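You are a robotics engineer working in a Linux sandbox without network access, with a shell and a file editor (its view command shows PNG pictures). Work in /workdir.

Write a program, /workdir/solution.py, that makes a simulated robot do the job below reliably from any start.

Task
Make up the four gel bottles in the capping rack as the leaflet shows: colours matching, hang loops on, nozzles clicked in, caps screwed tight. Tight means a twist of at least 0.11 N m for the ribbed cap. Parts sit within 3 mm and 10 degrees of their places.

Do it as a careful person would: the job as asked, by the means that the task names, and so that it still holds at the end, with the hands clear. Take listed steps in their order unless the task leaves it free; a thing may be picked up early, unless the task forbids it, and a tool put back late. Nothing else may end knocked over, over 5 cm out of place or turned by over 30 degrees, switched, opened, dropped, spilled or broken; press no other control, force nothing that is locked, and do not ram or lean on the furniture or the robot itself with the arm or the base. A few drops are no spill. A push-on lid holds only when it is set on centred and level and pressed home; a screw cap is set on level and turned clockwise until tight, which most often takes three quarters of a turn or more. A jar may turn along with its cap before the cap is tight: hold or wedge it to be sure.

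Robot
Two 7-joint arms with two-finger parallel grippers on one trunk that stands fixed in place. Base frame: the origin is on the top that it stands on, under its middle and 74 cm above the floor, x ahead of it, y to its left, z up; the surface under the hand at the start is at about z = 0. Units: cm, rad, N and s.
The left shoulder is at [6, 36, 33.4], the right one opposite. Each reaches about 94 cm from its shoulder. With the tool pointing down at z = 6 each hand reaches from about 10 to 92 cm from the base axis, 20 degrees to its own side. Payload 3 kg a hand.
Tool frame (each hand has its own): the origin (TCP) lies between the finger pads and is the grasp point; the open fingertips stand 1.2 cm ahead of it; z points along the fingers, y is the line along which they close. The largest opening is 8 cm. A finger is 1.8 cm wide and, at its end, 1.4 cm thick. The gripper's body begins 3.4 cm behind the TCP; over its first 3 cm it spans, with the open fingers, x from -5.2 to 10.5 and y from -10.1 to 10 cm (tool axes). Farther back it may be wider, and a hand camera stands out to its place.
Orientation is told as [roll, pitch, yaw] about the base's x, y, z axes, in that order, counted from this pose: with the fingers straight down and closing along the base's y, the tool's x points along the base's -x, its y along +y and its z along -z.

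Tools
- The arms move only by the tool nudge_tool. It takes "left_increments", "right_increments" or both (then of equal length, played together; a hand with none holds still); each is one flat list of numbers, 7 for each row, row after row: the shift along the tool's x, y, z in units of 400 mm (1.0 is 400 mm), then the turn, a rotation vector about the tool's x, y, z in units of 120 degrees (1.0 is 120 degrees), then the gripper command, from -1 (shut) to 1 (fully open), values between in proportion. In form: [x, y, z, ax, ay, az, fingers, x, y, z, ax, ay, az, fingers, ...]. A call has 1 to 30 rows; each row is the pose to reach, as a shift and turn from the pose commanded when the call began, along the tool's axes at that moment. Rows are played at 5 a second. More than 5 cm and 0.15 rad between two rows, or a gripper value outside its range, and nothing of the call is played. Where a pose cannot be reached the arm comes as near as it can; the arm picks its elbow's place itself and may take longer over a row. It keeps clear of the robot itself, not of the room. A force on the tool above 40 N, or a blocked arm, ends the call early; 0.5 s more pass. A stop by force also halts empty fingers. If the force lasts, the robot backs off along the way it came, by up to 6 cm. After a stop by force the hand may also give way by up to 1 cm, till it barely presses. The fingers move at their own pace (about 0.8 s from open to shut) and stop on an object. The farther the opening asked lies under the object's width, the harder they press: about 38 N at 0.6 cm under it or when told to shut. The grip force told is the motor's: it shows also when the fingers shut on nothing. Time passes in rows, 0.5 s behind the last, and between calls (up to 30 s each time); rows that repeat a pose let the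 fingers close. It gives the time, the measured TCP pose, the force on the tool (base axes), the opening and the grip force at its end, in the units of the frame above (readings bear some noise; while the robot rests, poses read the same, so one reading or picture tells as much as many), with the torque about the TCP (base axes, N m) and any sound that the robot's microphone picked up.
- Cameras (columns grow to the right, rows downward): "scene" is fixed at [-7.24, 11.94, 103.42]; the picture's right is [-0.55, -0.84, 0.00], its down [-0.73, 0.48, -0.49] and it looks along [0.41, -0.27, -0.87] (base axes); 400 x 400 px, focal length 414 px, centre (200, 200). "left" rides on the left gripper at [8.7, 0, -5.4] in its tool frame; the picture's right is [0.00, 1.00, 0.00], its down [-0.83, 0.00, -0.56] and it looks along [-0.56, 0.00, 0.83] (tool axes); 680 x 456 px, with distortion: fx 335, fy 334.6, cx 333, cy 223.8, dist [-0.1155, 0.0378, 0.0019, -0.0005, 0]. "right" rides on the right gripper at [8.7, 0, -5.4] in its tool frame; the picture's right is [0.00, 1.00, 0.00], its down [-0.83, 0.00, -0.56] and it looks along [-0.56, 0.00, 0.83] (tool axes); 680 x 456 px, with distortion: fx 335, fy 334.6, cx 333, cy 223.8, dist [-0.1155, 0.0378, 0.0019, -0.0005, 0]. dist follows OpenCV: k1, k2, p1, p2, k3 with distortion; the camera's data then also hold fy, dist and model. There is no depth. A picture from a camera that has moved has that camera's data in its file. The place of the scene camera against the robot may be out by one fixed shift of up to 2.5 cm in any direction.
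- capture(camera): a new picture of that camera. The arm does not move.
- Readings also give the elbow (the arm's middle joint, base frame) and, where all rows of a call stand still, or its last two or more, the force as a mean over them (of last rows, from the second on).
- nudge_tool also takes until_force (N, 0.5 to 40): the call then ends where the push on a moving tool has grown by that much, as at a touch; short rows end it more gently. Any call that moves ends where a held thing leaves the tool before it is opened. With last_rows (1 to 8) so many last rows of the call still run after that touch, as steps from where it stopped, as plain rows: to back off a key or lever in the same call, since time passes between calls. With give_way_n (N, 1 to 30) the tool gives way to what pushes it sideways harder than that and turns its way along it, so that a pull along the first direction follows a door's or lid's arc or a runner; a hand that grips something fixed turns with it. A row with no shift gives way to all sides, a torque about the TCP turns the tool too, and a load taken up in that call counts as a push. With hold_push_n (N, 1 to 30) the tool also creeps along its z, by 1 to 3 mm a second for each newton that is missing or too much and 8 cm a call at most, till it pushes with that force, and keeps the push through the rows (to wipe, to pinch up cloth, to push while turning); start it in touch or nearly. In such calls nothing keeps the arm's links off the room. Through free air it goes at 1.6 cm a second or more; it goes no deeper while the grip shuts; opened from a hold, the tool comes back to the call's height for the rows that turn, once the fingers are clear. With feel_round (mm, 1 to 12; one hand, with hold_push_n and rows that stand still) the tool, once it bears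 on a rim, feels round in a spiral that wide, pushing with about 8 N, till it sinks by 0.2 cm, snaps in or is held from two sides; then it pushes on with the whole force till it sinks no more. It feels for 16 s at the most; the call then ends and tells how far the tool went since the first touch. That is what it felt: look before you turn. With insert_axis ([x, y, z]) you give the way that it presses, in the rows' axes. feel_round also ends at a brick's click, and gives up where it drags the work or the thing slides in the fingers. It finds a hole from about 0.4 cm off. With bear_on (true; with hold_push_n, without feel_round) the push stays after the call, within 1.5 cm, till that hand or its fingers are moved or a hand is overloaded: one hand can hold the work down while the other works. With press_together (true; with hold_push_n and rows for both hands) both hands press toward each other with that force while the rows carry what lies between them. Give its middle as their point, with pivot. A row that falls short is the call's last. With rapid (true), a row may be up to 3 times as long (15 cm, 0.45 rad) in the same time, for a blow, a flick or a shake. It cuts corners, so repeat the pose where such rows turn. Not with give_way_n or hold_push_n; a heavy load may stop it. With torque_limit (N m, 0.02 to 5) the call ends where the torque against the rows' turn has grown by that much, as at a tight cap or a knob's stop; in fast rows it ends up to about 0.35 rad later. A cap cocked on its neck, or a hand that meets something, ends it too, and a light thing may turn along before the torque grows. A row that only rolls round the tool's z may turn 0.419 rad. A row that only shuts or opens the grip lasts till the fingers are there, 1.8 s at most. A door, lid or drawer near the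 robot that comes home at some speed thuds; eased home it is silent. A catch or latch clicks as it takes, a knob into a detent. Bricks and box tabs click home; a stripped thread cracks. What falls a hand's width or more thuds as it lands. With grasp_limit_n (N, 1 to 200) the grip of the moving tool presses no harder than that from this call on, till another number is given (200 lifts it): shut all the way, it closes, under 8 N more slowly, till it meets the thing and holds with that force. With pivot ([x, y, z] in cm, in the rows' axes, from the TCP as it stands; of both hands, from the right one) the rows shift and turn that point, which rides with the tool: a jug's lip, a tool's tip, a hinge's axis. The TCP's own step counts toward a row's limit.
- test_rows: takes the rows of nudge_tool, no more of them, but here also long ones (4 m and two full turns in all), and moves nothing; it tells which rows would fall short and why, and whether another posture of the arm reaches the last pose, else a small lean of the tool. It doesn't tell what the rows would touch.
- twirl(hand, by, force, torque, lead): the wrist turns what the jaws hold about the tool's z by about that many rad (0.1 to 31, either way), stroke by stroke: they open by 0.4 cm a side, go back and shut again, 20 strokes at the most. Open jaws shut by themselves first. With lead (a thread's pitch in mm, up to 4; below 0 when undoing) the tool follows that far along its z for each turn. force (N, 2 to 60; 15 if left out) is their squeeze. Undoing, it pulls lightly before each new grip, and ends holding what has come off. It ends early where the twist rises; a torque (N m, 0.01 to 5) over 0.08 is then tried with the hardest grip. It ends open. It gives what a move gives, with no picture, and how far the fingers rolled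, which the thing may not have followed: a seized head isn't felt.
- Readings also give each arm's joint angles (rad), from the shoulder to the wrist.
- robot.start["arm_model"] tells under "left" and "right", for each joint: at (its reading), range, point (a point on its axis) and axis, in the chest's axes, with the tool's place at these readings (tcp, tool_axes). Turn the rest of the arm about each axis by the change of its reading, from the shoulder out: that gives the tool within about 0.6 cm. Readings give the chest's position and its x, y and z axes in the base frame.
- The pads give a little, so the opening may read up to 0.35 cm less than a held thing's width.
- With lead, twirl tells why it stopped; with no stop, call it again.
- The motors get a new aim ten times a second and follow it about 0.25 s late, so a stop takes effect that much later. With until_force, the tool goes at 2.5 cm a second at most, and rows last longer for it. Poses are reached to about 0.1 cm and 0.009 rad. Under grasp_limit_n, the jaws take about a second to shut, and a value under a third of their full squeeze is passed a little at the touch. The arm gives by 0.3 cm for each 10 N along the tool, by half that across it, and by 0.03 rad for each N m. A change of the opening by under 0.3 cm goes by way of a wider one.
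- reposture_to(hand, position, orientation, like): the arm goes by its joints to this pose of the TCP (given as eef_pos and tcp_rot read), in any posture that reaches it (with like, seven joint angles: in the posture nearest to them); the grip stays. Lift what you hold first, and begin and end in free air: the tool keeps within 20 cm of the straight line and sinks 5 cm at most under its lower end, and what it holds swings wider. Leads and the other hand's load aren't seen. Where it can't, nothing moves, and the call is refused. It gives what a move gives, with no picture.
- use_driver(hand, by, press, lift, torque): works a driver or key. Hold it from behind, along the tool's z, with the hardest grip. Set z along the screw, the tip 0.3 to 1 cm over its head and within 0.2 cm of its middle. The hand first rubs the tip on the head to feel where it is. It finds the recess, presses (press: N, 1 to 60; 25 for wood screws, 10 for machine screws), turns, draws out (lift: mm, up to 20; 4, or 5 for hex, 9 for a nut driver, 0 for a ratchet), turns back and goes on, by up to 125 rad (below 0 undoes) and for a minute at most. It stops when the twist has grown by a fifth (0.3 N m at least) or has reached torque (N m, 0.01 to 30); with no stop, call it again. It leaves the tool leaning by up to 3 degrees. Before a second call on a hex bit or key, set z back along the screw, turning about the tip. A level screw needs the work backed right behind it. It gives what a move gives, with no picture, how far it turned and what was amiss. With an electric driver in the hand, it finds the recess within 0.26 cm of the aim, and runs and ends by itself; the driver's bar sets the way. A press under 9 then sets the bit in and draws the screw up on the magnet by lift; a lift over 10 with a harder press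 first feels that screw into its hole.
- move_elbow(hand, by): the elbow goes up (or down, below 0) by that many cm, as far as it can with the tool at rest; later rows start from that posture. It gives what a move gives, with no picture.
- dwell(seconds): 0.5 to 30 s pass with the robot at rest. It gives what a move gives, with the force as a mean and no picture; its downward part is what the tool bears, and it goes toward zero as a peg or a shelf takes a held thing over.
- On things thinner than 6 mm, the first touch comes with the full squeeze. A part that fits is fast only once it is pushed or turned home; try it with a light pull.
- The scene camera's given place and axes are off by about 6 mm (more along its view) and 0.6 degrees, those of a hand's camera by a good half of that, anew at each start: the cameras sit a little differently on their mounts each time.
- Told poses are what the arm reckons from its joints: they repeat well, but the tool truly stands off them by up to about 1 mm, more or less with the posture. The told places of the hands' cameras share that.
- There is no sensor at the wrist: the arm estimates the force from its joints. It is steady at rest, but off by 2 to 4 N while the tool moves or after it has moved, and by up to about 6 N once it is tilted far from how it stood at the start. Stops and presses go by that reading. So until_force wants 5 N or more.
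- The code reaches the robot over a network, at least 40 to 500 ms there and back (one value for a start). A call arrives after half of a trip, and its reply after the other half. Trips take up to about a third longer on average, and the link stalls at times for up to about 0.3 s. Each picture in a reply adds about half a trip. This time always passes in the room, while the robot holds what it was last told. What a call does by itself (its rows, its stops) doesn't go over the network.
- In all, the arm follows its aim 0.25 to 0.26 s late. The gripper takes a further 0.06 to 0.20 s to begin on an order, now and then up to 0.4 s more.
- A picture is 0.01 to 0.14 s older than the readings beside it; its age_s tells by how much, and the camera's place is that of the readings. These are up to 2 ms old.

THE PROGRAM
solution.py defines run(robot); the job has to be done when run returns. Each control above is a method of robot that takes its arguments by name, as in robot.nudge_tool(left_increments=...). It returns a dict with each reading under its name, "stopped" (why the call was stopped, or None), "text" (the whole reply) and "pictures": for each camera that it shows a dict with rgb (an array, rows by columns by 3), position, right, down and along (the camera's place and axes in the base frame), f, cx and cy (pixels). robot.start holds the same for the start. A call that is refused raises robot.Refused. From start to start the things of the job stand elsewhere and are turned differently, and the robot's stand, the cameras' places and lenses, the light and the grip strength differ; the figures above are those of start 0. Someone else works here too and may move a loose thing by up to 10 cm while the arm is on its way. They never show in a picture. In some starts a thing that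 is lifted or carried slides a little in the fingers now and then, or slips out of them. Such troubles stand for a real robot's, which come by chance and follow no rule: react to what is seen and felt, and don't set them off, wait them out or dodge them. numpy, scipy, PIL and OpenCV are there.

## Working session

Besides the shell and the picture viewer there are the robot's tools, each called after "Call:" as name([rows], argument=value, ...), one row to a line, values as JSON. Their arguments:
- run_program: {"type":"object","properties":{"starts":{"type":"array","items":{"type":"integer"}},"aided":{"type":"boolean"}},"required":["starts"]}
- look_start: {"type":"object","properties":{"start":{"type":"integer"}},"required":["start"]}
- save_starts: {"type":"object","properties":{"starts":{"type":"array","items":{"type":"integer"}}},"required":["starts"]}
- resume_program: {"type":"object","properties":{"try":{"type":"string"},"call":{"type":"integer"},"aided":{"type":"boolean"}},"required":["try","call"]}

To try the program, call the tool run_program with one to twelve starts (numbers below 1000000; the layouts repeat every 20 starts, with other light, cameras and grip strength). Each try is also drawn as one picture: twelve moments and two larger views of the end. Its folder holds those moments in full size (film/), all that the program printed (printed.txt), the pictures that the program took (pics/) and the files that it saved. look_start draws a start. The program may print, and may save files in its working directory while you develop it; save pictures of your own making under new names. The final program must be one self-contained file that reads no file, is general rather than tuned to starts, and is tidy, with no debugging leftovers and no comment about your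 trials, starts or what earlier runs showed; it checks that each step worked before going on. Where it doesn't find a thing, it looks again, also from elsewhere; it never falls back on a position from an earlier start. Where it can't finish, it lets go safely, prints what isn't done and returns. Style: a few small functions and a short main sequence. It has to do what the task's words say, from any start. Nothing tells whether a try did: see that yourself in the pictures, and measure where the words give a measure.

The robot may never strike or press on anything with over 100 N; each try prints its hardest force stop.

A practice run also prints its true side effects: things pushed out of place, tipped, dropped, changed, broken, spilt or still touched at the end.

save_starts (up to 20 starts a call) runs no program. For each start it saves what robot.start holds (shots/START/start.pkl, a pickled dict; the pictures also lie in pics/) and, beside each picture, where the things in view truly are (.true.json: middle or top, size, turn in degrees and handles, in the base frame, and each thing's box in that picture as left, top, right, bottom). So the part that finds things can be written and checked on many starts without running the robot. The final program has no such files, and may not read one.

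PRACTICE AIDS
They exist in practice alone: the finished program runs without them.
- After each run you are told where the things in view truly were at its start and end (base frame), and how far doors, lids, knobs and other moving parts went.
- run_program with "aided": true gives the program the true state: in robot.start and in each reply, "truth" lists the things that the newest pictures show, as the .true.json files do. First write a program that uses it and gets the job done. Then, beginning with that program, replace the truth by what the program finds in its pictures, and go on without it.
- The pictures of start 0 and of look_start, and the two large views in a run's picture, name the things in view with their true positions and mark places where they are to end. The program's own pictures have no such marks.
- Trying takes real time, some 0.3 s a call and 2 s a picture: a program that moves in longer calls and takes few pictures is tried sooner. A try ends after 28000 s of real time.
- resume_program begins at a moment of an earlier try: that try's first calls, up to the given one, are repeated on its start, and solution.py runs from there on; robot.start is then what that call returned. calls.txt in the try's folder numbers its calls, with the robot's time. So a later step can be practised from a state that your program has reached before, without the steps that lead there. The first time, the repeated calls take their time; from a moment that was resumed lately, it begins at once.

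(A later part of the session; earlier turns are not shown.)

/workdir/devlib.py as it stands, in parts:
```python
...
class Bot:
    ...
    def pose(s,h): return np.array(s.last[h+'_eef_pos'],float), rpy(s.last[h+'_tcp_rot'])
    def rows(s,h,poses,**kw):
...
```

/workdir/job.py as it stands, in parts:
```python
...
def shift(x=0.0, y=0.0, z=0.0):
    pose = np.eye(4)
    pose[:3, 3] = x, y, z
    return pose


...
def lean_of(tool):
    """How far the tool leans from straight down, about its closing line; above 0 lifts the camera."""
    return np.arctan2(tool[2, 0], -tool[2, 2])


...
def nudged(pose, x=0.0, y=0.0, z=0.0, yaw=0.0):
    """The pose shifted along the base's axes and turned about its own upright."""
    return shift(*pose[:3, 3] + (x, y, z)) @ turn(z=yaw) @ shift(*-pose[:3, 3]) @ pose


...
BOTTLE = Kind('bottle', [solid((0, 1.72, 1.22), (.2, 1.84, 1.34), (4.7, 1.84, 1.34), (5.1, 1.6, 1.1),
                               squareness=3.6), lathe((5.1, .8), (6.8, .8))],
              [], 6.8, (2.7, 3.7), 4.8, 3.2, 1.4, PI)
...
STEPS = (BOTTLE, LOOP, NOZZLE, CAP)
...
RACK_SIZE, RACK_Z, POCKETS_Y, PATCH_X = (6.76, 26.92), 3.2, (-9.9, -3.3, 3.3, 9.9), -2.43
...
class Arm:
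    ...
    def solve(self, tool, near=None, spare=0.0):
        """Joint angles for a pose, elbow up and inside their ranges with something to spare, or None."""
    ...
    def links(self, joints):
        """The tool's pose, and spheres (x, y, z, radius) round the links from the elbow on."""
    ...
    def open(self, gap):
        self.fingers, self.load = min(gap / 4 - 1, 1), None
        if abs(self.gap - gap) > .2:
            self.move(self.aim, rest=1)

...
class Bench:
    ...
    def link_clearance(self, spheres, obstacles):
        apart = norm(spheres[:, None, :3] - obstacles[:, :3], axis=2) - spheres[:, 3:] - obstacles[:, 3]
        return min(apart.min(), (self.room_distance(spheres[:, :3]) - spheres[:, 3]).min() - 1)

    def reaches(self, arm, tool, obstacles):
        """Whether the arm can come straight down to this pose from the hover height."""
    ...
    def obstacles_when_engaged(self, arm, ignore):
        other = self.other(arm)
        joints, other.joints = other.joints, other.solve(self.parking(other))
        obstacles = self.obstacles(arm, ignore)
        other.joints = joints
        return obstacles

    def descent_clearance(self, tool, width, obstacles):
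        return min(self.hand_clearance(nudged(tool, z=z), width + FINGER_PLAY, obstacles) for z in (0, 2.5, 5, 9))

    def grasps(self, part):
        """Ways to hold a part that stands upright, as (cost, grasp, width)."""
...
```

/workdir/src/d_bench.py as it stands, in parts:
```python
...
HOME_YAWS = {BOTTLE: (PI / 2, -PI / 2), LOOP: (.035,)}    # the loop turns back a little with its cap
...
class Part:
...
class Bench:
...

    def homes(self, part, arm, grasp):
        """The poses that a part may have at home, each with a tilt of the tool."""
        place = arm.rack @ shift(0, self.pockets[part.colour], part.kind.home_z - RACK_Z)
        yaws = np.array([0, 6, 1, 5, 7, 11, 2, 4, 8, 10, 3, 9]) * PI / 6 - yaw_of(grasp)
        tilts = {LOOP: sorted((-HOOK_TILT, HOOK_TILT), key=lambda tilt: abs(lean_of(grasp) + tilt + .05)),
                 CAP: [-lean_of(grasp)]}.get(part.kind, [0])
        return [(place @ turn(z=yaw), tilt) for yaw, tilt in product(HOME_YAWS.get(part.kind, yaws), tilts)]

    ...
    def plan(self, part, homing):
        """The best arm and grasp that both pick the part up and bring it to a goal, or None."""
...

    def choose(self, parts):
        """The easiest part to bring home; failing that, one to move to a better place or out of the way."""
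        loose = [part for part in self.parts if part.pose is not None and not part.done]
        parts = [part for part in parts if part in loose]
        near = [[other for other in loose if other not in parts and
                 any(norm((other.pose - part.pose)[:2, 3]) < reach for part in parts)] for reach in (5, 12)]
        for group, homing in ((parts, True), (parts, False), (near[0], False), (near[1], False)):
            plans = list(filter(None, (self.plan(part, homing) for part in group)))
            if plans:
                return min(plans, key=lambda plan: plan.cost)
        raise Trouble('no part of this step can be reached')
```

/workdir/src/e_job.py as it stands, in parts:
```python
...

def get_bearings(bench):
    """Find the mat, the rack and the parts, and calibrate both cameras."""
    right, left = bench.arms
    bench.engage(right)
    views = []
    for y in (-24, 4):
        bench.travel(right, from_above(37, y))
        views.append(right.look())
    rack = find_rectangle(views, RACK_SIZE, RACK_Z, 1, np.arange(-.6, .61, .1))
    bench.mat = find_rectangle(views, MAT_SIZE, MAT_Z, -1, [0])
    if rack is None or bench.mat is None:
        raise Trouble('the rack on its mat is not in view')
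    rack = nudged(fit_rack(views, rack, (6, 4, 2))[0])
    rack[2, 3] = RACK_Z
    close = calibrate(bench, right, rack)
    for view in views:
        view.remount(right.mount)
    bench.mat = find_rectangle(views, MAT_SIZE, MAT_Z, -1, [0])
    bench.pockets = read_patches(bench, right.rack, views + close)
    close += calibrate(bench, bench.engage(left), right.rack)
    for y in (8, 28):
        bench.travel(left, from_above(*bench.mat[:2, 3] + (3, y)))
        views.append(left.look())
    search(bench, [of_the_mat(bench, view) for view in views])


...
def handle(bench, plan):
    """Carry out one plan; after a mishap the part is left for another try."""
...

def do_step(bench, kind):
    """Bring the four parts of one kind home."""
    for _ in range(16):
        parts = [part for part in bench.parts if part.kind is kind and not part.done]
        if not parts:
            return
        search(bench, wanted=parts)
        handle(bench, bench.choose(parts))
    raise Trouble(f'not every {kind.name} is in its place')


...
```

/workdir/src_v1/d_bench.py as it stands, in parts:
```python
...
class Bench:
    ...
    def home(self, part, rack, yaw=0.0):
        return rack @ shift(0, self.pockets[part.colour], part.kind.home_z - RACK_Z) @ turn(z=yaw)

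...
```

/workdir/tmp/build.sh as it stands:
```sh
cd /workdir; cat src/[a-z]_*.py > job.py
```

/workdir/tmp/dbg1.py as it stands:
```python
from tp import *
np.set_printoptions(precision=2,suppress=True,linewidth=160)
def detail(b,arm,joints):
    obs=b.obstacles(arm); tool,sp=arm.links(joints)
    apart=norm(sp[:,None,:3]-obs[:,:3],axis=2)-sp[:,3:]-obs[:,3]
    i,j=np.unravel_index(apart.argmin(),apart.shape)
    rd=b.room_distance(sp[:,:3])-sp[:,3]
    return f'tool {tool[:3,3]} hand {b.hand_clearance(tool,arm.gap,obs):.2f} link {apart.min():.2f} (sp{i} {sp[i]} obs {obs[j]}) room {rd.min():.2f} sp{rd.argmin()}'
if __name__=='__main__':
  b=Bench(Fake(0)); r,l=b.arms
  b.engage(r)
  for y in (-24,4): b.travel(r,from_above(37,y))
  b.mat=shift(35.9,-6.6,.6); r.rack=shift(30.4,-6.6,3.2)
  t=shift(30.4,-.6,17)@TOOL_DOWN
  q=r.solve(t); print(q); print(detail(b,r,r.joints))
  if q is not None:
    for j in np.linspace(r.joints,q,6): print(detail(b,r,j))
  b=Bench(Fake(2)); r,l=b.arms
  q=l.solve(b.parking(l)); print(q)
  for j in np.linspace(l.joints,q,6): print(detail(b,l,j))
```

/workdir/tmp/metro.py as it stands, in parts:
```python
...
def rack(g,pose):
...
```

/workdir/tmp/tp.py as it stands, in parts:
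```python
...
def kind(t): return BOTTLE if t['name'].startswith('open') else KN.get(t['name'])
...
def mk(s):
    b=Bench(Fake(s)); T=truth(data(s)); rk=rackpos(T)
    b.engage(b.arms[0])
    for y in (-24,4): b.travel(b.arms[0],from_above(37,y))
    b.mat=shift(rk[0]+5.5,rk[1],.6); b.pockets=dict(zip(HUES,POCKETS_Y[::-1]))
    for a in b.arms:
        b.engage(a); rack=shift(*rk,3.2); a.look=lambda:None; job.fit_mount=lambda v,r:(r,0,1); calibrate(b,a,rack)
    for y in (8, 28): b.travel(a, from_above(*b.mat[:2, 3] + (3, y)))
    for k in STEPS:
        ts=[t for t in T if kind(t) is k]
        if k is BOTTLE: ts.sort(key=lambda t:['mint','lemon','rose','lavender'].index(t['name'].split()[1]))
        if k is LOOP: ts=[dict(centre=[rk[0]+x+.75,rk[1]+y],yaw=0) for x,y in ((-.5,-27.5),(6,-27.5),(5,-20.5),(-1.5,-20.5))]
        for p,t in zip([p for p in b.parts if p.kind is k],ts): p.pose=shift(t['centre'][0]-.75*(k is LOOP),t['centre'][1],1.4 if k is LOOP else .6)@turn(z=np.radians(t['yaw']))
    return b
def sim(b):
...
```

```bash
cd /workdir/tmp; cat > dbg5.py <<'E'
from dbg1 import *
s=int(sys.argv[1]); b=mk(s)
try: sim(b)
except Trouble as e:
    p=[p for p in b.parts if not p.done][0]; print(p,p.pose[:3,3])
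    for arm in b.arms:
        obs=b.obstacles_when_engaged(arm,[p]); rows=[]
        for c,g,w in b.grasps(p):
            t=p.pose@g; room=b.descent_clearance(t,w,obs)
            if room>-.3:
                q=arm.solve(t)
                rows.append((round(np.degrees(np.arctan2(-t[0,1],t[1,1]))),round(lean_of(g),2),round(room,2),b.reaches(arm,t,obs),None if q is None else (q, round(b.link_clearance(arm.links(q)[1],obs),2))))
        print(arm.side); [print('  ',r) for r in rows]
E
python3 dbg5.py 18
```

```text
yellow cap [18.  -0.6  0.6]
right
   (153, np.float64(0.0), np.float64(0.0), False, None)
   (153, np.float64(0.15), np.float64(0.0), False, (array([ 1.17,  0.29,  0.  ,  2.7 , -0.75,  0.22, -0.76]), np.float64(4.93)))
   (153, np.float64(-0.15), np.float64(0.0), False, None)
   (153, np.float64(0.3), np.float64(0.0), True, (array([ 1.23,  0.3 ,  0.  ,  2.65, -0.92,  0.38, -0.55]), np.float64(3.21)))
   (153, np.float64(-0.3), np.float64(0.0), True, (array([ 1.29,  0.3 ,  0.  ,  2.66,  1.16,  0.32, -2.52]), np.float64(1.69)))
   (153, np.float64(0.45), np.float64(0.63), False, (array([ 1.31,  0.31,  0.  ,  2.61, -0.98,  0.54, -0.43]), np.float64(1.24)))
   (153, np.float64(-0.45), np.float64(0.0), True, (array([ 1.2 ,  0.3 ,  0.  ,  2.63,  1.26,  0.47, -2.68]), np.float64(0.65)))
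   (153, np.float64(0.6), np.float64(0.79), False, (array([ 1.39,  0.35,  0.  ,  2.56, -0.99,  0.7 , -0.35]), np.float64(-0.33)))
   (168, np.float64(0.0), np.float64(0.0), False, None)
   (168, np.float64(0.15), np.float64(0.0), False, None)
   (168, np.float64(-0.15), np.float64(0.0), False, (array([ 1.32,  0.29,  0.  ,  2.7 ,  0.77,  0.22, -2.37]), np.float64(0.35)))
   (168, np.float64(0.3), np.float64(0.0), True, (array([ 1.2 ,  0.3 ,  0.  ,  2.66, -1.14,  0.33, -0.62]), np.float64(2.67)))
   (168, np.float64(-0.3), np.float64(0.0), True, (array([ 1.26,  0.3 ,  0.  ,  2.65,  0.94,  0.37, -2.58]), np.float64(1.32)))
   (168, np.float64(0.45), np.float64(0.0), False, (array([ 1.29,  0.3 ,  0.  ,  2.63, -1.23,  0.48, -0.46]), np.float64(-0.19)))
   (168, np.float64(-0.45), np.float64(0.0), True, (array([ 1.18,  0.31,  0.  ,  2.61,  1.  ,  0.53, -2.7 ]), np.float64(0.21)))
   (168, np.float64(0.6), np.float64(0.79), False, (array([ 1.38,  0.32,  0.  ,  2.61, -1.26,  0.63, -0.36]), np.float64(-2.68)))
   (168, np.float64(0.75), np.float64(0.38), False, (array([ 1.46,  0.36,  0.  ,  2.57, -1.26,  0.79, -0.29]), np.float64(-4.76)))
   (-177, np.float64(0.0), np.float64(0.0), False, None)
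   (-177, np.float64(0.15), np.float64(0.0), False, None)
   (-177, np.float64(-0.15), np.float64(0.0), True, (array([ 1.3 ,  0.29,  0.  ,  2.69,  0.61,  0.25, -2.5 ]), np.float64(0.38)))
   (-177, np.float64(0.3), np.float64(0.0), True, (array([ 1.17,  0.3 ,  0.  ,  2.65, -1.38,  0.27, -0.67]), np.float64(2.55)))
   (-177, np.float64(-0.3), np.float64(0.0), True, (array([ 1.24,  0.3 ,  0.  ,  2.64,  0.73,  0.42, -2.66]), np.float64(1.18)))
   (-177, np.float64(0.45), np.float64(0.0), False, (array([ 1.25,  0.3 ,  0.  ,  2.64, -1.51,  0.42, -0.48]), np.float64(-0.43)))
   (-177, np.float64(-0.45), np.float64(0.0), True, (array([ 1.16,  0.32,  0.  ,  2.58,  0.77,  0.59, -2.75]), np.float64(0.06)))
   (-177, np.float64(0.6), np.float64(0.88), False, None)
   (-177, np.float64(0.75), np.float64(0.46), False, None)
   (-162, np.float64(0.0), np.float64(0.0), False, None)
   (-162, np.float64(0.15), np.float64(0.0), False, None)
   (-162, np.float64(-0.15), np.float64(0.0), True, (array([ 1.28,  0.29,  0.  ,  2.69,  0.47,  0.28, -2.64]), np.float64(0.4)))
   (-162, np.float64(0.3), np.float64(0.0), False, None)
   (-162, np.float64(-0.3), np.float64(0.0), True, (array([ 1.22,  0.31,  0.  ,  2.62,  0.55,  0.47, -2.75]), np.float64(1.27)))
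   (-162, np.float64(0.45), np.float64(0.0), False, None)
   (-162, np.float64(-0.45), np.float64(0.0), True, (array([ 1.16,  0.34,  0.  ,  2.54,  0.57,  0.65, -2.82]), np.float64(0.12)))
   (-162, np.float64(0.6), np.float64(1.06), False, None)
   (-162, np.float64(0.75), np.float64(0.11), False, None)
   (-147, np.float64(0.0), np.float64(0.0), False, None)
   (-147, np.float64(0.15), np.float64(0.0), False, None)
   (-147, np.float64(-0.15), np.float64(0.0), True, (array([ 1.26,  0.29,  0.  ,  2.68,  0.33,  0.3 , -2.77]), np.float64(0.41)))
   (-147, np.float64(0.3), np.float64(0.42), False, None)
   (-147, np.float64(-0.3), np.float64(0.0), True, (array([ 1.22,  0.31,  0.  ,  2.6 ,  0.38,  0.5 , -2.85]), np.float64(1.55)))
   (-147, np.float64(0.45), np.float64(0.49), False, None)
   (-147, np.float64(-0.45), np.float64(0.0), True, (array([ 1.18,  0.35,  0.  ,  2.51,  0.39,  0.7 , -2.9 ]), np.float64(0.55)))
   (-132, np.float64(0.0), np.float64(0.0), False, None)
   (-132, np.float64(0.15), np.float64(0.0), False, None)
   (-132, np.float64(-0.15), np.float64(0.0), True, (array([ 1.25,  0.29,  0.  ,  2.68,  0.2 ,  0.31, -2.92]), np.float64(0.42)))
   (-132, np.float64(0.3), np.float64(0.0), False, None)
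   (-132, np.float64(-0.3), np.float64(0.0), True, (array([ 1.23,  0.32,  0.  ,  2.59,  0.22,  0.53, -2.96]), np.float64(2.04)))
   (-132, np.float64(-0.45), np.float64(0.0), True, (array([ 1.2 ,  0.36,  0.  ,  2.48,  0.23,  0.73, -2.99]), np.float64(1.35)))
   (-117, np.float64(0.0), np.float64(0.0), False, None)
   (-117, np.float64(0.15), np.float64(-0.25), False, None)
   (-117, np.float64(-0.15), np.float64(0.0), True, (array([ 1.25,  0.29,  0.  ,  2.68,  0.07,  0.32, -3.06]), np.float64(0.49)))
   (-117, np.float64(-0.3), np.float64(0.0), True, (array([ 1.24,  0.32,  0.  ,  2.58,  0.08,  0.54, -3.08]), np.float64(1.48)))
   (-117, np.float64(-0.45), np.float64(0.0), True, (array([ 1.23,  0.37,  0.  ,  2.47,  0.08,  0.75, -3.09]), np.float64(2.23)))
   (-102, np.float64(0.0), np.float64(0.0), False, None)
   (-102, np.float64(0.15), np.float64(0.0), False, None)
   (-102, np.float64(-0.15), np.float64(0.0), True, (array([ 1.24,  0.29,  0.  ,  2.68, -0.06,  0.32, -3.21]), np.float64(0.7)))
   (-102, np.float64(0.3), np.float64(0.0), False, None)
   (-102, np.float64(-0.3), np.float64(0.0), True, (array([ 1.25,  0.32,  0.  ,  2.58, -0.06,  0.54, -3.19]), np.float64(0.75)))
   (-102, np.float64(0.45), np.float64(0.0), False, None)
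   (-102, np.float64(-0.45), np.float64(0.0), True, (array([ 1.26,  0.37,  0.  ,  2.47, -0.07,  0.75, -3.19]), np.float64(1.27)))
   (-102, np.float64(0.6), np.float64(0.0), False, None)
   (-102, np.float64(0.75), np.float64(0.0), False, None)
   (-87, np.float64(0.0), np.float64(0.0), False, None)
   (-87, np.float64(0.15), np.float64(0.0), False, None)
   (-87, np.float64(-0.15), np.float64(0.0), True, (array([ 1.23,  0.29,  0.  ,  2.68, -0.18,  0.32, -3.35]), np.float64(1.11)))
   (-87, np.float64(0.3), np.float64(0.0), False, None)
   (-87, np.float64(-0.3), np.float64(0.0), False, (array([ 1.26,  0.32,  0.  ,  2.58, -0.21,  0.53, -3.31]), np.float64(0.29)))
   (-87, np.float64(0.45), np.float64(0.0), False, None)
   (-87, np.float64(-0.45), np.float64(0.0), False, (array([ 1.29,  0.37,  0.  ,  2.48, -0.22,  0.73, -3.29]), np.float64(0.14)))
   (-87, np.float64(0.6), np.float64(0.0), False, None)
   (-87, np.float64(0.75), np.float64(0.0), False, None)
   (-72, np.float64(0.0), np.float64(0.0), False, None)
   (-72, np.float64(0.15), np.float64(0.0), False, None)
   (-72, np.float64(0.3), np.float64(0.0), False, None)
   (-72, np.float64(0.45), np.float64(0.0), False, None)
   (-72, np.float64(0.6), np.float64(0.0), False, None)
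   (-72, np.float64(0.75), np.float64(0.0), False, None)
   (-57, np.float64(0.0), np.float64(0.0), False, None)
   (-57, np.float64(0.15), np.float64(0.0), False, None)
   (-57, np.float64(-0.15), np.float64(0.0), False, None)
   (-57, np.float64(0.3), np.float64(0.0), False, None)
   (-57, np.float64(-0.3), np.float64(-0.29), False, None)
   (-57, np.float64(0.45), np.float64(0.0), False, None)
   (-57, np.float64(0.6), np.float64(0.0), False, None)
   (-57, np.float64(0.75), np.float64(0.0), False, None)
   (-42, np.float64(0.0), np.float64(0.0), False, None)
   (-42, np.float64(0.15), np.float64(0.0), False, None)
   (-42, np.float64(-0.15), np.float64(0.0), False, None)
   (-42, np.float64(0.3), np.float64(0.0), True, (array([1.32, 0.3 , 0.  , 2.65, 1.4 , 0.27, 0.68]), np.float64(2.13)))
   (-42, np.float64(-0.3), np.float64(0.0), False, None)
   (-42, np.float64(0.45), np.float64(0.0), False, (array([1.24, 0.3 , 0.  , 2.64, 1.54, 0.41, 0.48]), np.float64(0.53)))
   (-42, np.float64(-0.45), np.float64(0.0), False, None)
   (-42, np.float64(0.6), np.float64(0.0), False, None)
   (-42, np.float64(0.75), np.float64(0.0), False, None)
   (-27, np.float64(0.0), np.float64(0.0), False, None)
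   (-27, np.float64(0.15), np.float64(0.0), False, None)
   (-27, np.float64(-0.15), np.float64(0.09), False, None)
   (-27, np.float64(0.3), np.float64(0.0), True, (array([1.29, 0.3 , 0.  , 2.66, 1.16, 0.32, 0.62]), np.float64(1.69)))
   (-27, np.float64(-0.3), np.float64(-0.15), False, None)
   (-27, np.float64(0.45), np.float64(0.0), True, (array([1.2 , 0.3 , 0.  , 2.63, 1.26, 0.47, 0.47]), np.float64(0.65)))
   (-27, np.float64(-0.45), np.float64(-0.15), False, None)
   (-27, np.float64(0.6), np.float64(0.0), False, (array([1.11, 0.32, 0.  , 2.61, 1.29, 0.63, 0.36]), np.float64(-0.84)))
   (-27, np.float64(0.75), np.float64(0.0), False, (array([1.03, 0.36, 0.  , 2.58, 1.29, 0.79, 0.28]), np.float64(-2.25)))
   (-12, np.float64(0.15), np.float64(0.0), False, (array([1.32, 0.29, 0.  , 2.7 , 0.77, 0.22, 0.77]), np.float64(0.35)))
   (-12, np.float64(0.3), np.float64(0.0), True, (array([1.26, 0.3 , 0.  , 2.65, 0.94, 0.37, 0.56]), np.float64(1.32)))
   (-12, np.float64(0.45), np.float64(0.0), True, (array([1.18, 0.31, 0.  , 2.61, 1.  , 0.53, 0.44]), np.float64(0.21)))
   (-12, np.float64(0.6), np.float64(0.0), False, (array([1.1 , 0.34, 0.  , 2.57, 1.02, 0.69, 0.36]), np.float64(-0.83)))
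   (-12, np.float64(0.75), np.float64(0.0), False, (array([1.02, 0.39, 0.  , 2.51, 1.02, 0.85, 0.3 ]), np.float64(-1.63)))
   (3, np.float64(0.15), np.float64(0.0), True, (array([1.3 , 0.29, 0.  , 2.69, 0.61, 0.25, 0.64]), np.float64(0.38)))
   (3, np.float64(0.3), np.float64(0.0), True, (array([1.24, 0.3 , 0.  , 2.64, 0.73, 0.42, 0.48]), np.float64(1.18)))
   (3, np.float64(0.45), np.float64(0.0), True, (array([1.16, 0.32, 0.  , 2.58, 0.77, 0.59, 0.39]), np.float64(0.06)))
   (3, np.float64(0.6), np.float64(0.0), False, (array([1.09, 0.37, 0.  , 2.51, 0.78, 0.76, 0.33]), np.float64(-0.98)))
   (3, np.float64(0.75), np.float64(0.0), False, (array([1.03, 0.43, 0.  , 2.44, 0.79, 0.93, 0.28]), np.float64(-2.19)))
   (18, np.float64(0.0), np.float64(0.08), False, None)
   (18, np.float64(0.15), np.float64(0.0), True, (array([1.28, 0.29, 0.  , 2.69, 0.47, 0.28, 0.51]), np.float64(0.4)))
   (18, np.float64(0.3), np.float64(0.0), True, (array([1.22, 0.31, 0.  , 2.62, 0.55, 0.47, 0.39]), np.float64(1.27)))
   (18, np.float64(0.45), np.float64(0.0), True, (array([1.16, 0.34, 0.  , 2.54, 0.57, 0.65, 0.32]), np.float64(0.12)))
   (18, np.float64(0.6), np.float64(0.0), False, (array([1.11, 0.39, 0.  , 2.46, 0.58, 0.83, 0.28]), np.float64(-0.97)))
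   (18, np.float64(0.75), np.float64(0.0), False, (array([1.06, 0.46, 0.  , 2.37, 0.58, 1.  , 0.25]), np.float64(-1.91)))
   (33, np.float64(0.0), np.float64(0.0), False, None)
   (33, np.float64(0.15), np.float64(0.0), True, (array([1.26, 0.29, 0.  , 2.68, 0.33, 0.3 , 0.37]), np.float64(0.41)))
   (33, np.float64(-0.15), np.float64(0.0), False, None)
   (33, np.float64(0.3), np.float64(0.0), True, (array([1.22, 0.31, 0.  , 2.6 , 0.38, 0.5 , 0.29]), np.float64(1.55)))
   (33, np.float64(-0.3), np.float64(0.42), False, None)
   (33, np.float64(0.45), np.float64(0.0), True, (array([1.18, 0.35, 0.  , 2.51, 0.39, 0.7 , 0.24]), np.float64(0.55)))
   (33, np.float64(-0.45), np.float64(1.0), False, None)
   (33, np.float64(0.6), np.float64(0.0), False, (array([1.14, 0.41, 0.  , 2.41, 0.4 , 0.88, 0.22]), np.float64(-0.29)))
   (33, np.float64(0.75), np.float64(0.0), False, (array([1.1 , 0.49, 0.  , 2.31, 0.4 , 1.06, 0.2 ]), np.float64(-1.02)))
   (48, np.float64(0.0), np.float64(0.0), False, None)
   (48, np.float64(0.15), np.float64(0.0), True, (array([1.25, 0.29, 0.  , 2.68, 0.2 , 0.31, 0.22]), np.float64(0.41)))
   (48, np.float64(-0.15), np.float64(0.0), False, None)
   (48, np.float64(0.3), np.float64(0.0), True, (array([1.23, 0.32, 0.  , 2.59, 0.22, 0.53, 0.18]), np.float64(2.04)))
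   (48, np.float64(-0.3), np.float64(0.0), False, None)
   (48, np.float64(0.45), np.float64(0.0), True, (array([1.2 , 0.36, 0.  , 2.48, 0.23, 0.73, 0.15]), np.float64(1.35)))
   (48, np.float64(0.6), np.float64(0.0), True, (array([1.17, 0.43, 0.  , 2.38, 0.24, 0.92, 0.14]), np.float64(0.36)))
   (48, np.float64(0.75), np.float64(0.0), False, (array([1.15, 0.51, 0.  , 2.26, 0.24, 1.11, 0.13]), np.float64(-1.42)))
   (63, np.float64(0.0), np.float64(0.0), False, None)
   (63, np.float64(0.15), np.float64(0.0), True, (array([1.25, 0.29, 0.  , 2.68, 0.07, 0.32, 0.08]), np.float64(0.5)))
   (63, np.float64(-0.15), np.float64(-0.25), False, None)
   (63, np.float64(0.3), np.float64(0.0), True, (array([1.24, 0.32, 0.  , 2.58, 0.08, 0.54, 0.06]), np.float64(1.48)))
   (63, np.float64(0.45), np.float64(0.0), True, (array([1.23, 0.37, 0.  , 2.47, 0.08, 0.75, 0.06]), np.float64(2.23)))
   (63, np.float64(0.6), np.float64(0.0), True, (array([1.22, 0.44, 0.  , 2.36, 0.08, 0.95, 0.05]), np.float64(1.0)))
   (63, np.float64(0.75), np.float64(0.0), False, (array([1.21, 0.52, 0.  , 2.24, 0.08, 1.13, 0.05]), np.float64(-0.4)))
   (78, np.float64(0.0), np.float64(0.0), False, None)
   (78, np.float64(0.15), np.float64(0.0), True, (array([ 1.24,  0.29,  0.  ,  2.68, -0.06,  0.32, -0.07]), np.float64(0.7)))
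   (78, np.float64(-0.15), np.float64(0.0), False, None)
   (78, np.float64(0.3), np.float64(0.0), True, (array([ 1.25,  0.32,  0.  ,  2.58, -0.06,  0.54, -0.05]), np.float64(0.75)))
   (78, np.float64(-0.3), np.float64(0.0), False, None)
   (78, np.float64(0.45), np.float64(0.0), True, (array([ 1.26,  0.37,  0.  ,  2.47, -0.07,  0.75, -0.05]), np.float64(1.27)))
   (78, np.float64(-0.45), np.float64(0.0), False, None)
   (78, np.float64(0.6), np.float64(0.0), True, (array([ 1.26,  0.44,  0.  ,  2.35, -0.07,  0.95, -0.04]), np.float64(1.01)))
   (78, np.float64(0.75), np.float64(0.0), True, (array([ 1.27,  0.52,  0.  ,  2.23, -0.07,  1.14, -0.04]), np.float64(1.34)))
   (93, np.float64(0.0), np.float64(0.0), False, None)
   (93, np.float64(0.15), np.float64(0.0), True, (array([ 1.23,  0.29,  0.  ,  2.68, -0.18,  0.32, -0.21]), np.float64(1.11)))
   (93, np.float64(-0.15), np.float64(0.0), False, None)
   (93, np.float64(0.3), np.float64(0.0), False, (array([ 1.26,  0.32,  0.  ,  2.58, -0.21,  0.53, -0.17]), np.float64(0.29)))
   (93, np.float64(-0.3), np.float64(0.0), False, None)
   (93, np.float64(0.45), np.float64(0.0), False, (array([ 1.29,  0.37,  0.  ,  2.48, -0.22,  0.73, -0.14]), np.float64(0.14)))
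   (93, np.float64(-0.45), np.float64(0.0), False, None)
   (93, np.float64(0.6), np.float64(0.0), False, (array([ 1.31,  0.43,  0.  ,  2.37, -0.22,  0.93, -0.13]), np.float64(-0.45)))
   (93, np.float64(0.75), np.float64(0.0), False, (array([ 1.33,  0.51,  0.  ,  2.26, -0.22,  1.11, -0.12]), np.float64(-0.89)))
   (108, np.float64(0.0), np.float64(0.0), False, None)
   (108, np.float64(-0.15), np.float64(0.0), False, None)
   (108, np.float64(-0.3), np.float64(0.0), False, None)
   (108, np.float64(-0.45), np.float64(0.0), False, None)
< truncated lines 168-203 >
...p.float64(0.0), True, (array([ 1.25,  0.31,  0.  ,  2.61,  0.79,  0.41, -2.6 ]), np.float64(1.18)))
   (-177, np.float64(0.45), np.float64(0.0), False, (array([ 1.28,  0.31,  0.  ,  2.61, -1.35,  0.45, -0.5 ]), np.float64(-0.43)))
   (-177, np.float64(-0.45), np.float64(0.0), True, (array([ 1.18,  0.33,  0.  ,  2.56,  0.85,  0.58, -2.71]), np.float64(0.06)))
   (-177, np.float64(0.6), np.float64(0.88), False, (array([ 1.37,  0.33,  0.  ,  2.6 , -1.41,  0.6 , -0.38]), np.float64(-3.11)))
   (-177, np.float64(0.75), np.float64(0.46), False, (array([ 1.46,  0.36,  0.  ,  2.58, -1.42,  0.76, -0.29]), np.float64(-5.59)))
   (-162, np.float64(0.0), np.float64(0.0), False, None)
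   (-162, np.float64(0.15), np.float64(0.0), False, (array([ 1.18,  0.31,  0.  ,  2.67, -0.79,  0.21, -0.88]), np.float64(4.87)))
   (-162, np.float64(-0.15), np.float64(0.0), False, (array([ 1.33,  0.31,  0.  ,  2.67,  0.78,  0.21, -2.27]), np.float64(0.3)))
   (-162, np.float64(0.3), np.float64(0.0), True, (array([ 1.23,  0.31,  0.  ,  2.63, -1.01,  0.36, -0.62]), np.float64(3.07)))
   (-162, np.float64(-0.3), np.float64(0.0), True, (array([ 1.28,  0.31,  0.  ,  2.63,  1.  ,  0.36, -2.52]), np.float64(1.26)))
   (-162, np.float64(0.45), np.float64(0.0), False, (array([ 1.31,  0.32,  0.  ,  2.59, -1.09,  0.51, -0.48]), np.float64(0.64)))
   (-162, np.float64(-0.45), np.float64(0.0), True, (array([ 1.2 ,  0.32,  0.  ,  2.59,  1.09,  0.51, -2.66]), np.float64(0.12)))
   (-162, np.float64(0.6), np.float64(1.06), False, (array([ 1.39,  0.35,  0.  ,  2.56, -1.12,  0.67, -0.38]), np.float64(-1.27)))
   (-162, np.float64(0.75), np.float64(0.11), False, (array([ 1.47,  0.39,  0.  ,  2.51, -1.13,  0.83, -0.31]), np.float64(-2.52)))
   (-147, np.float64(0.0), np.float64(0.0), False, None)
   (-147, np.float64(0.15), np.float64(0.0), True, (array([ 1.2 ,  0.31,  0.  ,  2.67, -0.64,  0.25, -0.74]), np.float64(3.79)))
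   (-147, np.float64(-0.15), np.float64(0.0), False, None)
   (-147, np.float64(0.3), np.float64(0.42), False, (array([ 1.26,  0.31,  0.  ,  2.61, -0.8 ,  0.41, -0.54]), np.float64(2.69)))
   (-147, np.float64(-0.3), np.float64(0.0), True, (array([ 1.31,  0.31,  0.  ,  2.63,  1.23,  0.3 , -2.46]), np.float64(1.54)))
   (-147, np.float64(0.45), np.float64(0.49), False, (array([ 1.33,  0.33,  0.  ,  2.56, -0.85,  0.58, -0.43]), np.float64(0.6)))
   (-147, np.float64(-0.45), np.float64(0.0), True, (array([ 1.23,  0.31,  0.  ,  2.61,  1.35,  0.45, -2.64]), np.float64(0.55)))
   (-132, np.float64(0.0), np.float64(0.0), False, None)
   (-132, np.float64(0.15), np.float64(0.0), False, (array([ 1.22,  0.31,  0.  ,  2.66, -0.5 ,  0.28, -0.6 ]), np.float64(2.51)))
   (-132, np.float64(-0.15), np.float64(0.0), False, None)
   (-132, np.float64(0.3), np.float64(0.0), False, (array([ 1.27,  0.32,  0.  ,  2.59, -0.61,  0.46, -0.45]), np.float64(1.05)))
   (-132, np.float64(-0.3), np.float64(0.0), True, (array([ 1.34,  0.32,  0.  ,  2.62,  1.46,  0.25, -2.4 ]), np.float64(2.04)))
   (-132, np.float64(-0.45), np.float64(0.0), False, None)
   (-117, np.float64(0.0), np.float64(0.0), False, None)
   (-117, np.float64(0.15), np.float64(-0.25), False, (array([ 1.23,  0.31,  0.  ,  2.65, -0.37,  0.31, -0.45]), np.float64(1.51)))
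   (-117, np.float64(-0.15), np.float64(0.0), False, None)
   (-117, np.float64(-0.3), np.float64(0.0), False, None)
   (-117, np.float64(-0.45), np.float64(0.0), False, None)
   (-102, np.float64(0.0), np.float64(0.0), False, None)
   (-102, np.float64(0.15), np.float64(0.0), False, (array([ 1.24,  0.31,  0.  ,  2.65, -0.24,  0.33, -0.3 ]), np.float64(0.83)))
   (-102, np.float64(-0.15), np.float64(0.0), False, None)
   (-102, np.float64(0.3), np.float64(0.0), False, (array([ 1.28,  0.33,  0.  ,  2.56, -0.28,  0.54, -0.24]), np.float64(-0.1)))
   (-102, np.float64(-0.3), np.float64(0.0), False, None)
   (-102, np.float64(0.45), np.float64(0.0), False, (array([ 1.31,  0.38,  0.  ,  2.46, -0.3 ,  0.73, -0.2 ]), np.float64(-0.55)))
   (-102, np.float64(-0.45), np.float64(0.0), False, None)
   (-102, np.float64(0.6), np.float64(0.0), False, (array([ 1.34,  0.44,  0.  ,  2.35, -0.3 ,  0.92, -0.18]), np.float64(-1.36)))
   (-102, np.float64(0.75), np.float64(0.0), False, (array([ 1.37,  0.52,  0.  ,  2.24, -0.31,  1.11, -0.17]), np.float64(-2.15)))
   (-87, np.float64(0.0), np.float64(0.0), False, None)
   (-87, np.float64(0.15), np.float64(0.0), False, (array([ 1.25,  0.31,  0.  ,  2.64, -0.12,  0.34, -0.15]), np.float64(0.44)))
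   (-87, np.float64(-0.15), np.float64(0.0), False, None)
   (-87, np.float64(0.3), np.float64(0.0), False, (array([ 1.27,  0.34,  0.  ,  2.54, -0.14,  0.56, -0.12]), np.float64(0.3)))
   (-87, np.float64(-0.3), np.float64(0.0), False, None)
   (-87, np.float64(0.45), np.float64(0.0), True, (array([ 1.28,  0.39,  0.  ,  2.44, -0.15,  0.76, -0.11]), np.float64(0.44)))
   (-87, np.float64(-0.45), np.float64(0.0), False, None)
   (-87, np.float64(0.6), np.float64(0.0), False, (array([ 1.3 ,  0.45,  0.  ,  2.32, -0.15,  0.96, -0.09]), np.float64(-0.14)))
   (-87, np.float64(0.75), np.float64(0.0), False, (array([ 1.31,  0.54,  0.  ,  2.2 , -0.15,  1.15, -0.09]), np.float64(0.1)))
   (-72, np.float64(0.0), np.float64(0.0), False, None)
   (-72, np.float64(0.15), np.float64(0.0), True, (array([ 1.25,  0.31,  0.  ,  2.64, -0.  ,  0.34, -0.  ]), np.float64(0.27)))
   (-72, np.float64(0.3), np.float64(0.0), True, (array([ 1.25,  0.34,  0.  ,  2.54, -0.  ,  0.56, -0.  ]), np.float64(1.05)))
   (-72, np.float64(0.45), np.float64(0.0), True, (array([ 1.25,  0.39,  0.  ,  2.43, -0.  ,  0.77, -0.  ]), np.float64(1.31)))
   (-72, np.float64(0.6), np.float64(0.0), True, (array([ 1.25,  0.46,  0.  ,  2.31, -0.  ,  0.97, -0.  ]), np.float64(0.63)))
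   (-72, np.float64(0.75), np.float64(0.0), False, (array([ 1.25,  0.54,  0.  ,  2.19, -0.  ,  1.16, -0.  ]), np.float64(-0.06)))
   (-57, np.float64(0.0), np.float64(0.0), False, None)
   (-57, np.float64(0.15), np.float64(0.0), True, (array([1.26, 0.31, 0.  , 2.64, 0.12, 0.34, 0.15]), np.float64(0.25)))
   (-57, np.float64(-0.15), np.float64(0.0), False, None)
   (-57, np.float64(0.3), np.float64(0.0), True, (array([1.24, 0.34, 0.  , 2.54, 0.14, 0.56, 0.12]), np.float64(1.91)))
   (-57, np.float64(-0.3), np.float64(-0.29), False, None)
   (-57, np.float64(0.45), np.float64(0.0), True, (array([1.22, 0.39, 0.  , 2.44, 0.14, 0.76, 0.1 ]), np.float64(0.87)))
   (-57, np.float64(0.6), np.float64(0.0), False, (array([1.21, 0.45, 0.  , 2.32, 0.15, 0.96, 0.09]), np.float64(-0.54)))
   (-57, np.float64(0.75), np.float64(0.0), False, (array([1.19, 0.54, 0.  , 2.2 , 0.15, 1.15, 0.09]), np.float64(-1.79)))
   (-42, np.float64(0.0), np.float64(0.0), False, None)
   (-42, np.float64(0.15), np.float64(0.0), True, (array([1.26, 0.31, 0.  , 2.65, 0.24, 0.33, 0.3 ]), np.float64(0.3)))
   (-42, np.float64(-0.15), np.float64(0.0), False, None)
   (-42, np.float64(0.3), np.float64(0.0), True, (array([1.23, 0.33, 0.  , 2.56, 0.28, 0.54, 0.24]), np.float64(2.13)))
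   (-42, np.float64(-0.3), np.float64(0.0), False, None)
   (-42, np.float64(0.45), np.float64(0.0), True, (array([1.2 , 0.38, 0.  , 2.46, 0.3 , 0.74, 0.2 ]), np.float64(0.53)))
   (-42, np.float64(-0.45), np.float64(0.0), False, None)
   (-42, np.float64(0.6), np.float64(0.0), False, (array([1.17, 0.44, 0.  , 2.35, 0.3 , 0.93, 0.18]), np.float64(-0.98)))
   (-42, np.float64(0.75), np.float64(0.0), False, (array([1.14, 0.52, 0.  , 2.24, 0.31, 1.11, 0.17]), np.float64(-2.31)))
   (-27, np.float64(0.0), np.float64(0.0), False, None)
   (-27, np.float64(0.15), np.float64(0.0), True, (array([1.27, 0.31, 0.  , 2.65, 0.36, 0.31, 0.45]), np.float64(0.36)))
   (-27, np.float64(-0.15), np.float64(0.09), False, None)
   (-27, np.float64(0.3), np.float64(0.0), True, (array([1.23, 0.33, 0.  , 2.57, 0.43, 0.5 , 0.35]), np.float64(1.7)))
   (-27, np.float64(-0.3), np.float64(-0.15), False, None)
   (-27, np.float64(0.45), np.float64(0.0), True, (array([1.18, 0.37, 0.  , 2.49, 0.46, 0.69, 0.29]), np.float64(0.65)))
   (-27, np.float64(-0.45), np.float64(-0.15), False, None)
   (-27, np.float64(0.6), np.float64(0.0), False, (array([1.13, 0.42, 0.  , 2.39, 0.47, 0.88, 0.26]), np.float64(-0.84)))
   (-27, np.float64(0.75), np.float64(0.0), False, (array([1.09, 0.49, 0.  , 2.3 , 0.47, 1.05, 0.23]), np.float64(-2.25)))
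   (-12, np.float64(0.15), np.float64(0.0), True, (array([1.29, 0.31, 0.  , 2.66, 0.5 , 0.28, 0.59]), np.float64(0.38)))
   (-12, np.float64(0.3), np.float64(0.0), True, (array([1.23, 0.32, 0.  , 2.59, 0.6 , 0.46, 0.45]), np.float64(1.33)))
   (-12, np.float64(0.45), np.float64(0.0), True, (array([1.17, 0.35, 0.  , 2.52, 0.64, 0.64, 0.37]), np.float64(0.21)))
   (-12, np.float64(0.6), np.float64(0.0), False, (array([1.11, 0.4 , 0.  , 2.45, 0.66, 0.81, 0.32]), np.float64(-0.83)))
   (-12, np.float64(0.75), np.float64(0.0), False, (array([1.06, 0.46, 0.  , 2.37, 0.66, 0.98, 0.28]), np.float64(-1.63)))
   (3, np.float64(0.15), np.float64(0.0), True, (array([1.31, 0.31, 0.  , 2.67, 0.64, 0.25, 0.73]), np.float64(0.35)))
   (3, np.float64(0.3), np.float64(0.0), True, (array([1.25, 0.31, 0.  , 2.61, 0.79, 0.41, 0.54]), np.float64(1.18)))
   (3, np.float64(0.45), np.float64(0.0), True, (array([1.18, 0.33, 0.  , 2.56, 0.85, 0.58, 0.43]), np.float64(0.06)))
   (3, np.float64(0.6), np.float64(0.0), False, (array([1.1 , 0.37, 0.  , 2.5 , 0.87, 0.74, 0.36]), np.float64(-0.98)))
   (3, np.float64(0.75), np.float64(0.0), False, (array([1.04, 0.43, 0.  , 2.44, 0.88, 0.9 , 0.31]), np.float64(-2.19)))
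   (18, np.float64(0.0), np.float64(0.08), False, None)
   (18, np.float64(0.15), np.float64(0.0), False, (array([1.33, 0.31, 0.  , 2.67, 0.78, 0.21, 0.87]), np.float64(0.3)))
   (18, np.float64(0.3), np.float64(0.0), True, (array([1.28, 0.31, 0.  , 2.63, 1.  , 0.36, 0.62]), np.float64(1.26)))
   (18, np.float64(0.45), np.float64(0.0), True, (array([1.2 , 0.32, 0.  , 2.59, 1.09, 0.51, 0.48]), np.float64(0.12)))
   (18, np.float64(0.6), np.float64(0.0), False, (array([1.11, 0.35, 0.  , 2.56, 1.12, 0.67, 0.38]), np.float64(-0.97)))
   (18, np.float64(0.75), np.float64(0.0), False, (array([1.03, 0.39, 0.  , 2.51, 1.13, 0.83, 0.31]), np.float64(-1.91)))
   (33, np.float64(0.0), np.float64(0.0), False, None)
   (33, np.float64(0.15), np.float64(0.0), False, None)
   (33, np.float64(-0.15), np.float64(0.0), False, None)
   (33, np.float64(0.3), np.float64(0.0), True, (array([1.31, 0.31, 0.  , 2.63, 1.23, 0.3 , 0.69]), np.float64(1.54)))
   (33, np.float64(-0.3), np.float64(0.42), False, None)
   (33, np.float64(0.45), np.float64(0.0), True, (array([1.23, 0.31, 0.  , 2.61, 1.35, 0.45, 0.5 ]), np.float64(0.55)))
   (33, np.float64(-0.45), np.float64(1.0), False, None)
   (33, np.float64(0.6), np.float64(0.0), False, (array([1.14, 0.33, 0.  , 2.6 , 1.4 , 0.6 , 0.38]), np.float64(-0.29)))
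   (33, np.float64(0.75), np.float64(0.0), False, (array([1.05, 0.36, 0.  , 2.58, 1.41, 0.76, 0.29]), np.float64(-1.02)))
   (48, np.float64(0.0), np.float64(0.0), False, None)
   (48, np.float64(0.15), np.float64(0.0), False, None)
   (48, np.float64(-0.15), np.float64(0.0), False, None)
   (48, np.float64(0.3), np.float64(0.0), True, (array([1.34, 0.32, 0.  , 2.62, 1.46, 0.25, 0.74]), np.float64(2.04)))
   (48, np.float64(-0.3), np.float64(0.0), False, None)
   (48, np.float64(0.45), np.float64(0.0), False, None)
   (48, np.float64(0.6), np.float64(0.0), False, None)
   (48, np.float64(0.75), np.float64(0.0), False, None)
   (63, np.float64(0.0), np.float64(0.0), False, None)
   (63, np.float64(0.15), np.float64(0.0), False, None)
   (63, np.float64(-0.15), np.float64(-0.25), False, (array([ 1.23,  0.31,  0.  ,  2.65, -0.37,  0.31, -3.59]), np.float64(1.51)))
   (63, np.float64(0.3), np.float64(0.0), False, None)
   (63, np.float64(0.45), np.float64(0.0), False, None)
   (63, np.float64(0.6), np.float64(0.0), False, None)
   (63, np.float64(0.75), np.float64(0.0), False, None)
   (78, np.float64(0.0), np.float64(0.0), False, None)
   (78, np.float64(0.15), np.float64(0.0), False, None)
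   (78, np.float64(-0.15), np.float64(0.0), False, (array([ 1.24,  0.31,  0.  ,  2.65, -0.24,  0.33, -3.44]), np.float64(0.83)))
   (78, np.float64(0.3), np.float64(0.0), False, None)
   (78, np.float64(-0.3), np.float64(0.0), False, (array([ 1.28,  0.33,  0.  ,  2.56, -0.28,  0.54, -3.38]), np.float64(-0.1)))
   (78, np.float64(0.45), np.float64(0.0), False, None)
   (78, np.float64(-0.45), np.float64(0.0), False, (array([ 1.31,  0.38,  0.  ,  2.46, -0.3 ,  0.73, -3.35]), np.float64(-0.54)))
   (78, np.float64(0.6), np.float64(0.0), False, None)
   (78, np.float64(0.75), np.float64(0.0), False, None)
   (93, np.float64(0.0), np.float64(0.0), False, None)
   (93, np.float64(0.15), np.float64(0.0), False, None)
   (93, np.float64(-0.15), np.float64(0.0), False, (array([ 1.25,  0.31,  0.  ,  2.64, -0.12,  0.34, -3.29]), np.float64(0.44)))
   (93, np.float64(0.3), np.float64(0.0), False, None)
   (93, np.float64(-0.3), np.float64(0.0), False, (array([ 1.27,  0.34,  0.  ,  2.54, -0.14,  0.56, -3.26]), np.float64(0.3)))
   (93, np.float64(0.45), np.float64(0.0), False, None)
   (93, np.float64(-0.45), np.float64(0.0), True, (array([ 1.28,  0.39,  0.  ,  2.44, -0.15,  0.76, -3.25]), np.float64(0.45)))
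   (93, np.float64(0.6), np.float64(0.0), False, None)
   (93, np.float64(0.75), np.float64(0.0), False, None)
   (108, np.float64(0.0), np.float64(0.0), False, None)
   (108, np.float64(-0.15), np.float64(0.0), True, (array([ 1.25,  0.31,  0.  ,  2.64, -0.  ,  0.34, -3.14]), np.float64(0.27)))
   (108, np.float64(-0.3), np.float64(0.0), True, (array([ 1.25,  0.34,  0.  ,  2.54, -0.  ,  0.56, -3.14]), np.float64(1.05)))
   (108, np.float64(-0.45), np.float64(0.0), True, (array([ 1.25,  0.39,  0.  ,  2.43, -0.  ,  0.77, -3.14]), np.float64(1.31)))
   (123, np.float64(0.0), np.float64(0.0), False, None)
   (123, np.float64(0.15), np.float64(0.0), False, None)
   (123, np.float64(-0.15), np.float64(0.0), True, (array([ 1.26,  0.31,  0.  ,  2.64,  0.12,  0.34, -2.99]), np.float64(0.25)))
   (123, np.float64(0.3), np.float64(-0.29), False, None)
   (123, np.float64(-0.3), np.float64(0.0), True, (array([ 1.24,  0.34,  0.  ,  2.54,  0.14,  0.56, -3.02]), np.float64(1.91)))
   (123, np.float64(-0.45), np.float64(0.0), True, (array([ 1.22,  0.39,  0.  ,  2.44,  0.14,  0.76, -3.04]), np.float64(0.87)))
   (138, np.float64(0.0), np.float64(0.0), False, None)
   (138, np.float64(0.15), np.float64(0.0), False, None)
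   (138, np.float64(-0.15), np.float64(0.0), True, (array([ 1.26,  0.31,  0.  ,  2.65,  0.24,  0.33, -2.84]), np.float64(0.31)))
   (138, np.float64(0.3), np.float64(0.0), False, None)
   (138, np.float64(-0.3), np.float64(0.0), True, (array([ 1.23,  0.33,  0.  ,  2.56,  0.28,  0.54, -2.9 ]), np.float64(2.13)))
   (138, np.float64(0.45), np.float64(0.0), False, None)
   (138, np.float64(-0.45), np.float64(0.0), True, (array([ 1.2 ,  0.38,  0.  ,  2.46,  0.3 ,  0.74, -2.94]), np.float64(0.53)))
```

```bash
cd /workdir; python3 - <<'E'
p='src/d_bench.py'; s=open(p).read()
s=s.replace('''    def homes(self, part, arm, grasp):
        """The poses that a part may have at home, each with a tilt of the tool."""
        place = arm.rack @ shift(0, self.pockets[part.colour], part.kind.home_z - RACK_Z)
''','''    def home(self, part, arm):
        return arm.rack @ shift(0, self.pockets[part.colour], part.kind.home_z - RACK_Z)

    def homes(self, part, arm, grasp):
        """The poses that a part may have at home, each with a tilt of the tool."""
        place = self.home(part, arm)
''')
s=s.replace('''    def choose(self, parts):''','''    def gets_hemmed_in(self, part):
        """Whether the part will be out of reach once the others of its step and before stand in the rack."""
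        later = copy(self)
        later.parts = [other if other is part or STEPS.index(other.kind) > STEPS.index(part.kind) else
                       Part(other.kind, other.colour, nudged(self.home(other, self.active),
                                                             yaw=HOME_YAWS.get(other.kind, [0])[0]), True)
                       for other in self.parts]
        return not (later.plan(part, homing=True) or later.plan(part, homing=False))

    def choose(self, parts):''')
open(p,'w').write(s)
p='src/e_job.py'; s=open(p).read()
s=s.replace('''def do_step(bench, kind):''','''def clear_the_rack(bench):
    """Move aside the parts that stand so near the rack that the bottles would shut them in."""
    for part in bench.parts * 3:
        if part.pose is not None and part.kind is not BOTTLE and abs(part.pose - bench.active.rack)[0, 3] < 12 and \\
                bench.gets_hemmed_in(part) and (plan := bench.plan(part, homing=False)):
            handle(bench, plan)


def do_step(bench, kind):''')
s=s.replace('''        get_bearings(bench)
        for kind''','''        get_bearings(bench)
        clear_the_rack(bench)
        for kind''')
open(p,'w').write(s)
p='tmp/tp.py'; s=open(p).read()
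s=s.replace('''      out=''
      for k in STEPS:''','''      out=''
      for p in b.parts:
        if p.kind is not BOTTLE and abs(p.pose-b.active.rack)[0,3]<12 and b.gets_hemmed_in(p):
            pl=b.plan(p,False); out+=f'hemmed {p} {p.pose[:2,3]} {pl is not None} '
            if pl: p.pose=pl.goal
      for k in STEPS:''')
open(p,'w').write(s)
E
sh tmp/build.sh; cd tmp; time python3 tp.py
```

```text
0 7.4 71 [16] RRRL' LLLL LLR'L LLL(5.6,-26d)L(6.8,17d) 
1 6.4 69 [15] RRRR LLLL RRRL LLLL(6.3,-26d) 
2 8.7 70 [14] LLRL(10.0,43d) LLLL(4.0,17d) LLRR' RRL'L 
3 6.4 71 [15] LRRR LLLL LLRR LL'LL 
4 8.4 70 [16] LLLL(4.3,9d) LLLL RRRR RLL(5.3,-17d)L(4.8,9d) 
5 11.5 73 [16] LRR'R LLLL RR'RR RLLL'(5.4,26d) 
6 6.8 69 [15] R'RRR(7.3,9d) LLLL LRRR RRLL 
7 8.6 68 [14] RR'R'L(4.6,17d) LLLL LRRR RRRL 
8 8.5 72 [16] LRRR LLLL LRRR LLL(4.0,-17d)R(6.4,-26d) 
9 20.0 71 [16] R'RRL LLLL LLRR' RRL(6.6,-17d)L(5.7,9d) 
10 5.5 72 [15] LRLR(10.3,-26d) LLLL LLLR' RRRR 
11 15.0 80 [15] RLR(4.6,17d)R(9.0,43d) LLLL(4.1,17d) RRR(4.3,17d)R(5.8,26d) RLLL(7.7,34d) 
12 15.8 78 [15] RRL'(5.4,17d)R(7.7,17d) LLLL(4.0,17d) LLRR(5.4,26d) RRLR'(7.7,17d) 
13 7.9 73 [16] hemmed pink hang loop [ 35.4 -27.1] True LLR'R LLLL RRRL LLLL 
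14 5.7 71 [15] RRRR'(7.4,9d) LLLL LLLR RRRL 
15 11.8 70 [15] RRLL(4.3,9d) LLLL LRRL(8.2,34d) RRR'R 
16 7.2 75 [16] LRR'L LLLL LLLR RLRL(7.8,-17d) 
17 7.3 70 [15] RRRR' LLLL LLLR(7.0,26d) RRRR 
18 10.1 75 [15] hemmed yellow cap [18.  -0.6] True RRRR'(4.4,9d) LLLL R'RRL LLLR 
19 15.4 72 [15] LR'(7.1,-17d)R(8.2,26d)L(10.7,34d) LLLL(5.4,26d) RRRR(8.7,26d) RRRL' 
real	3m14.736s
user	3m13.906s
sys	0m0.196s
```

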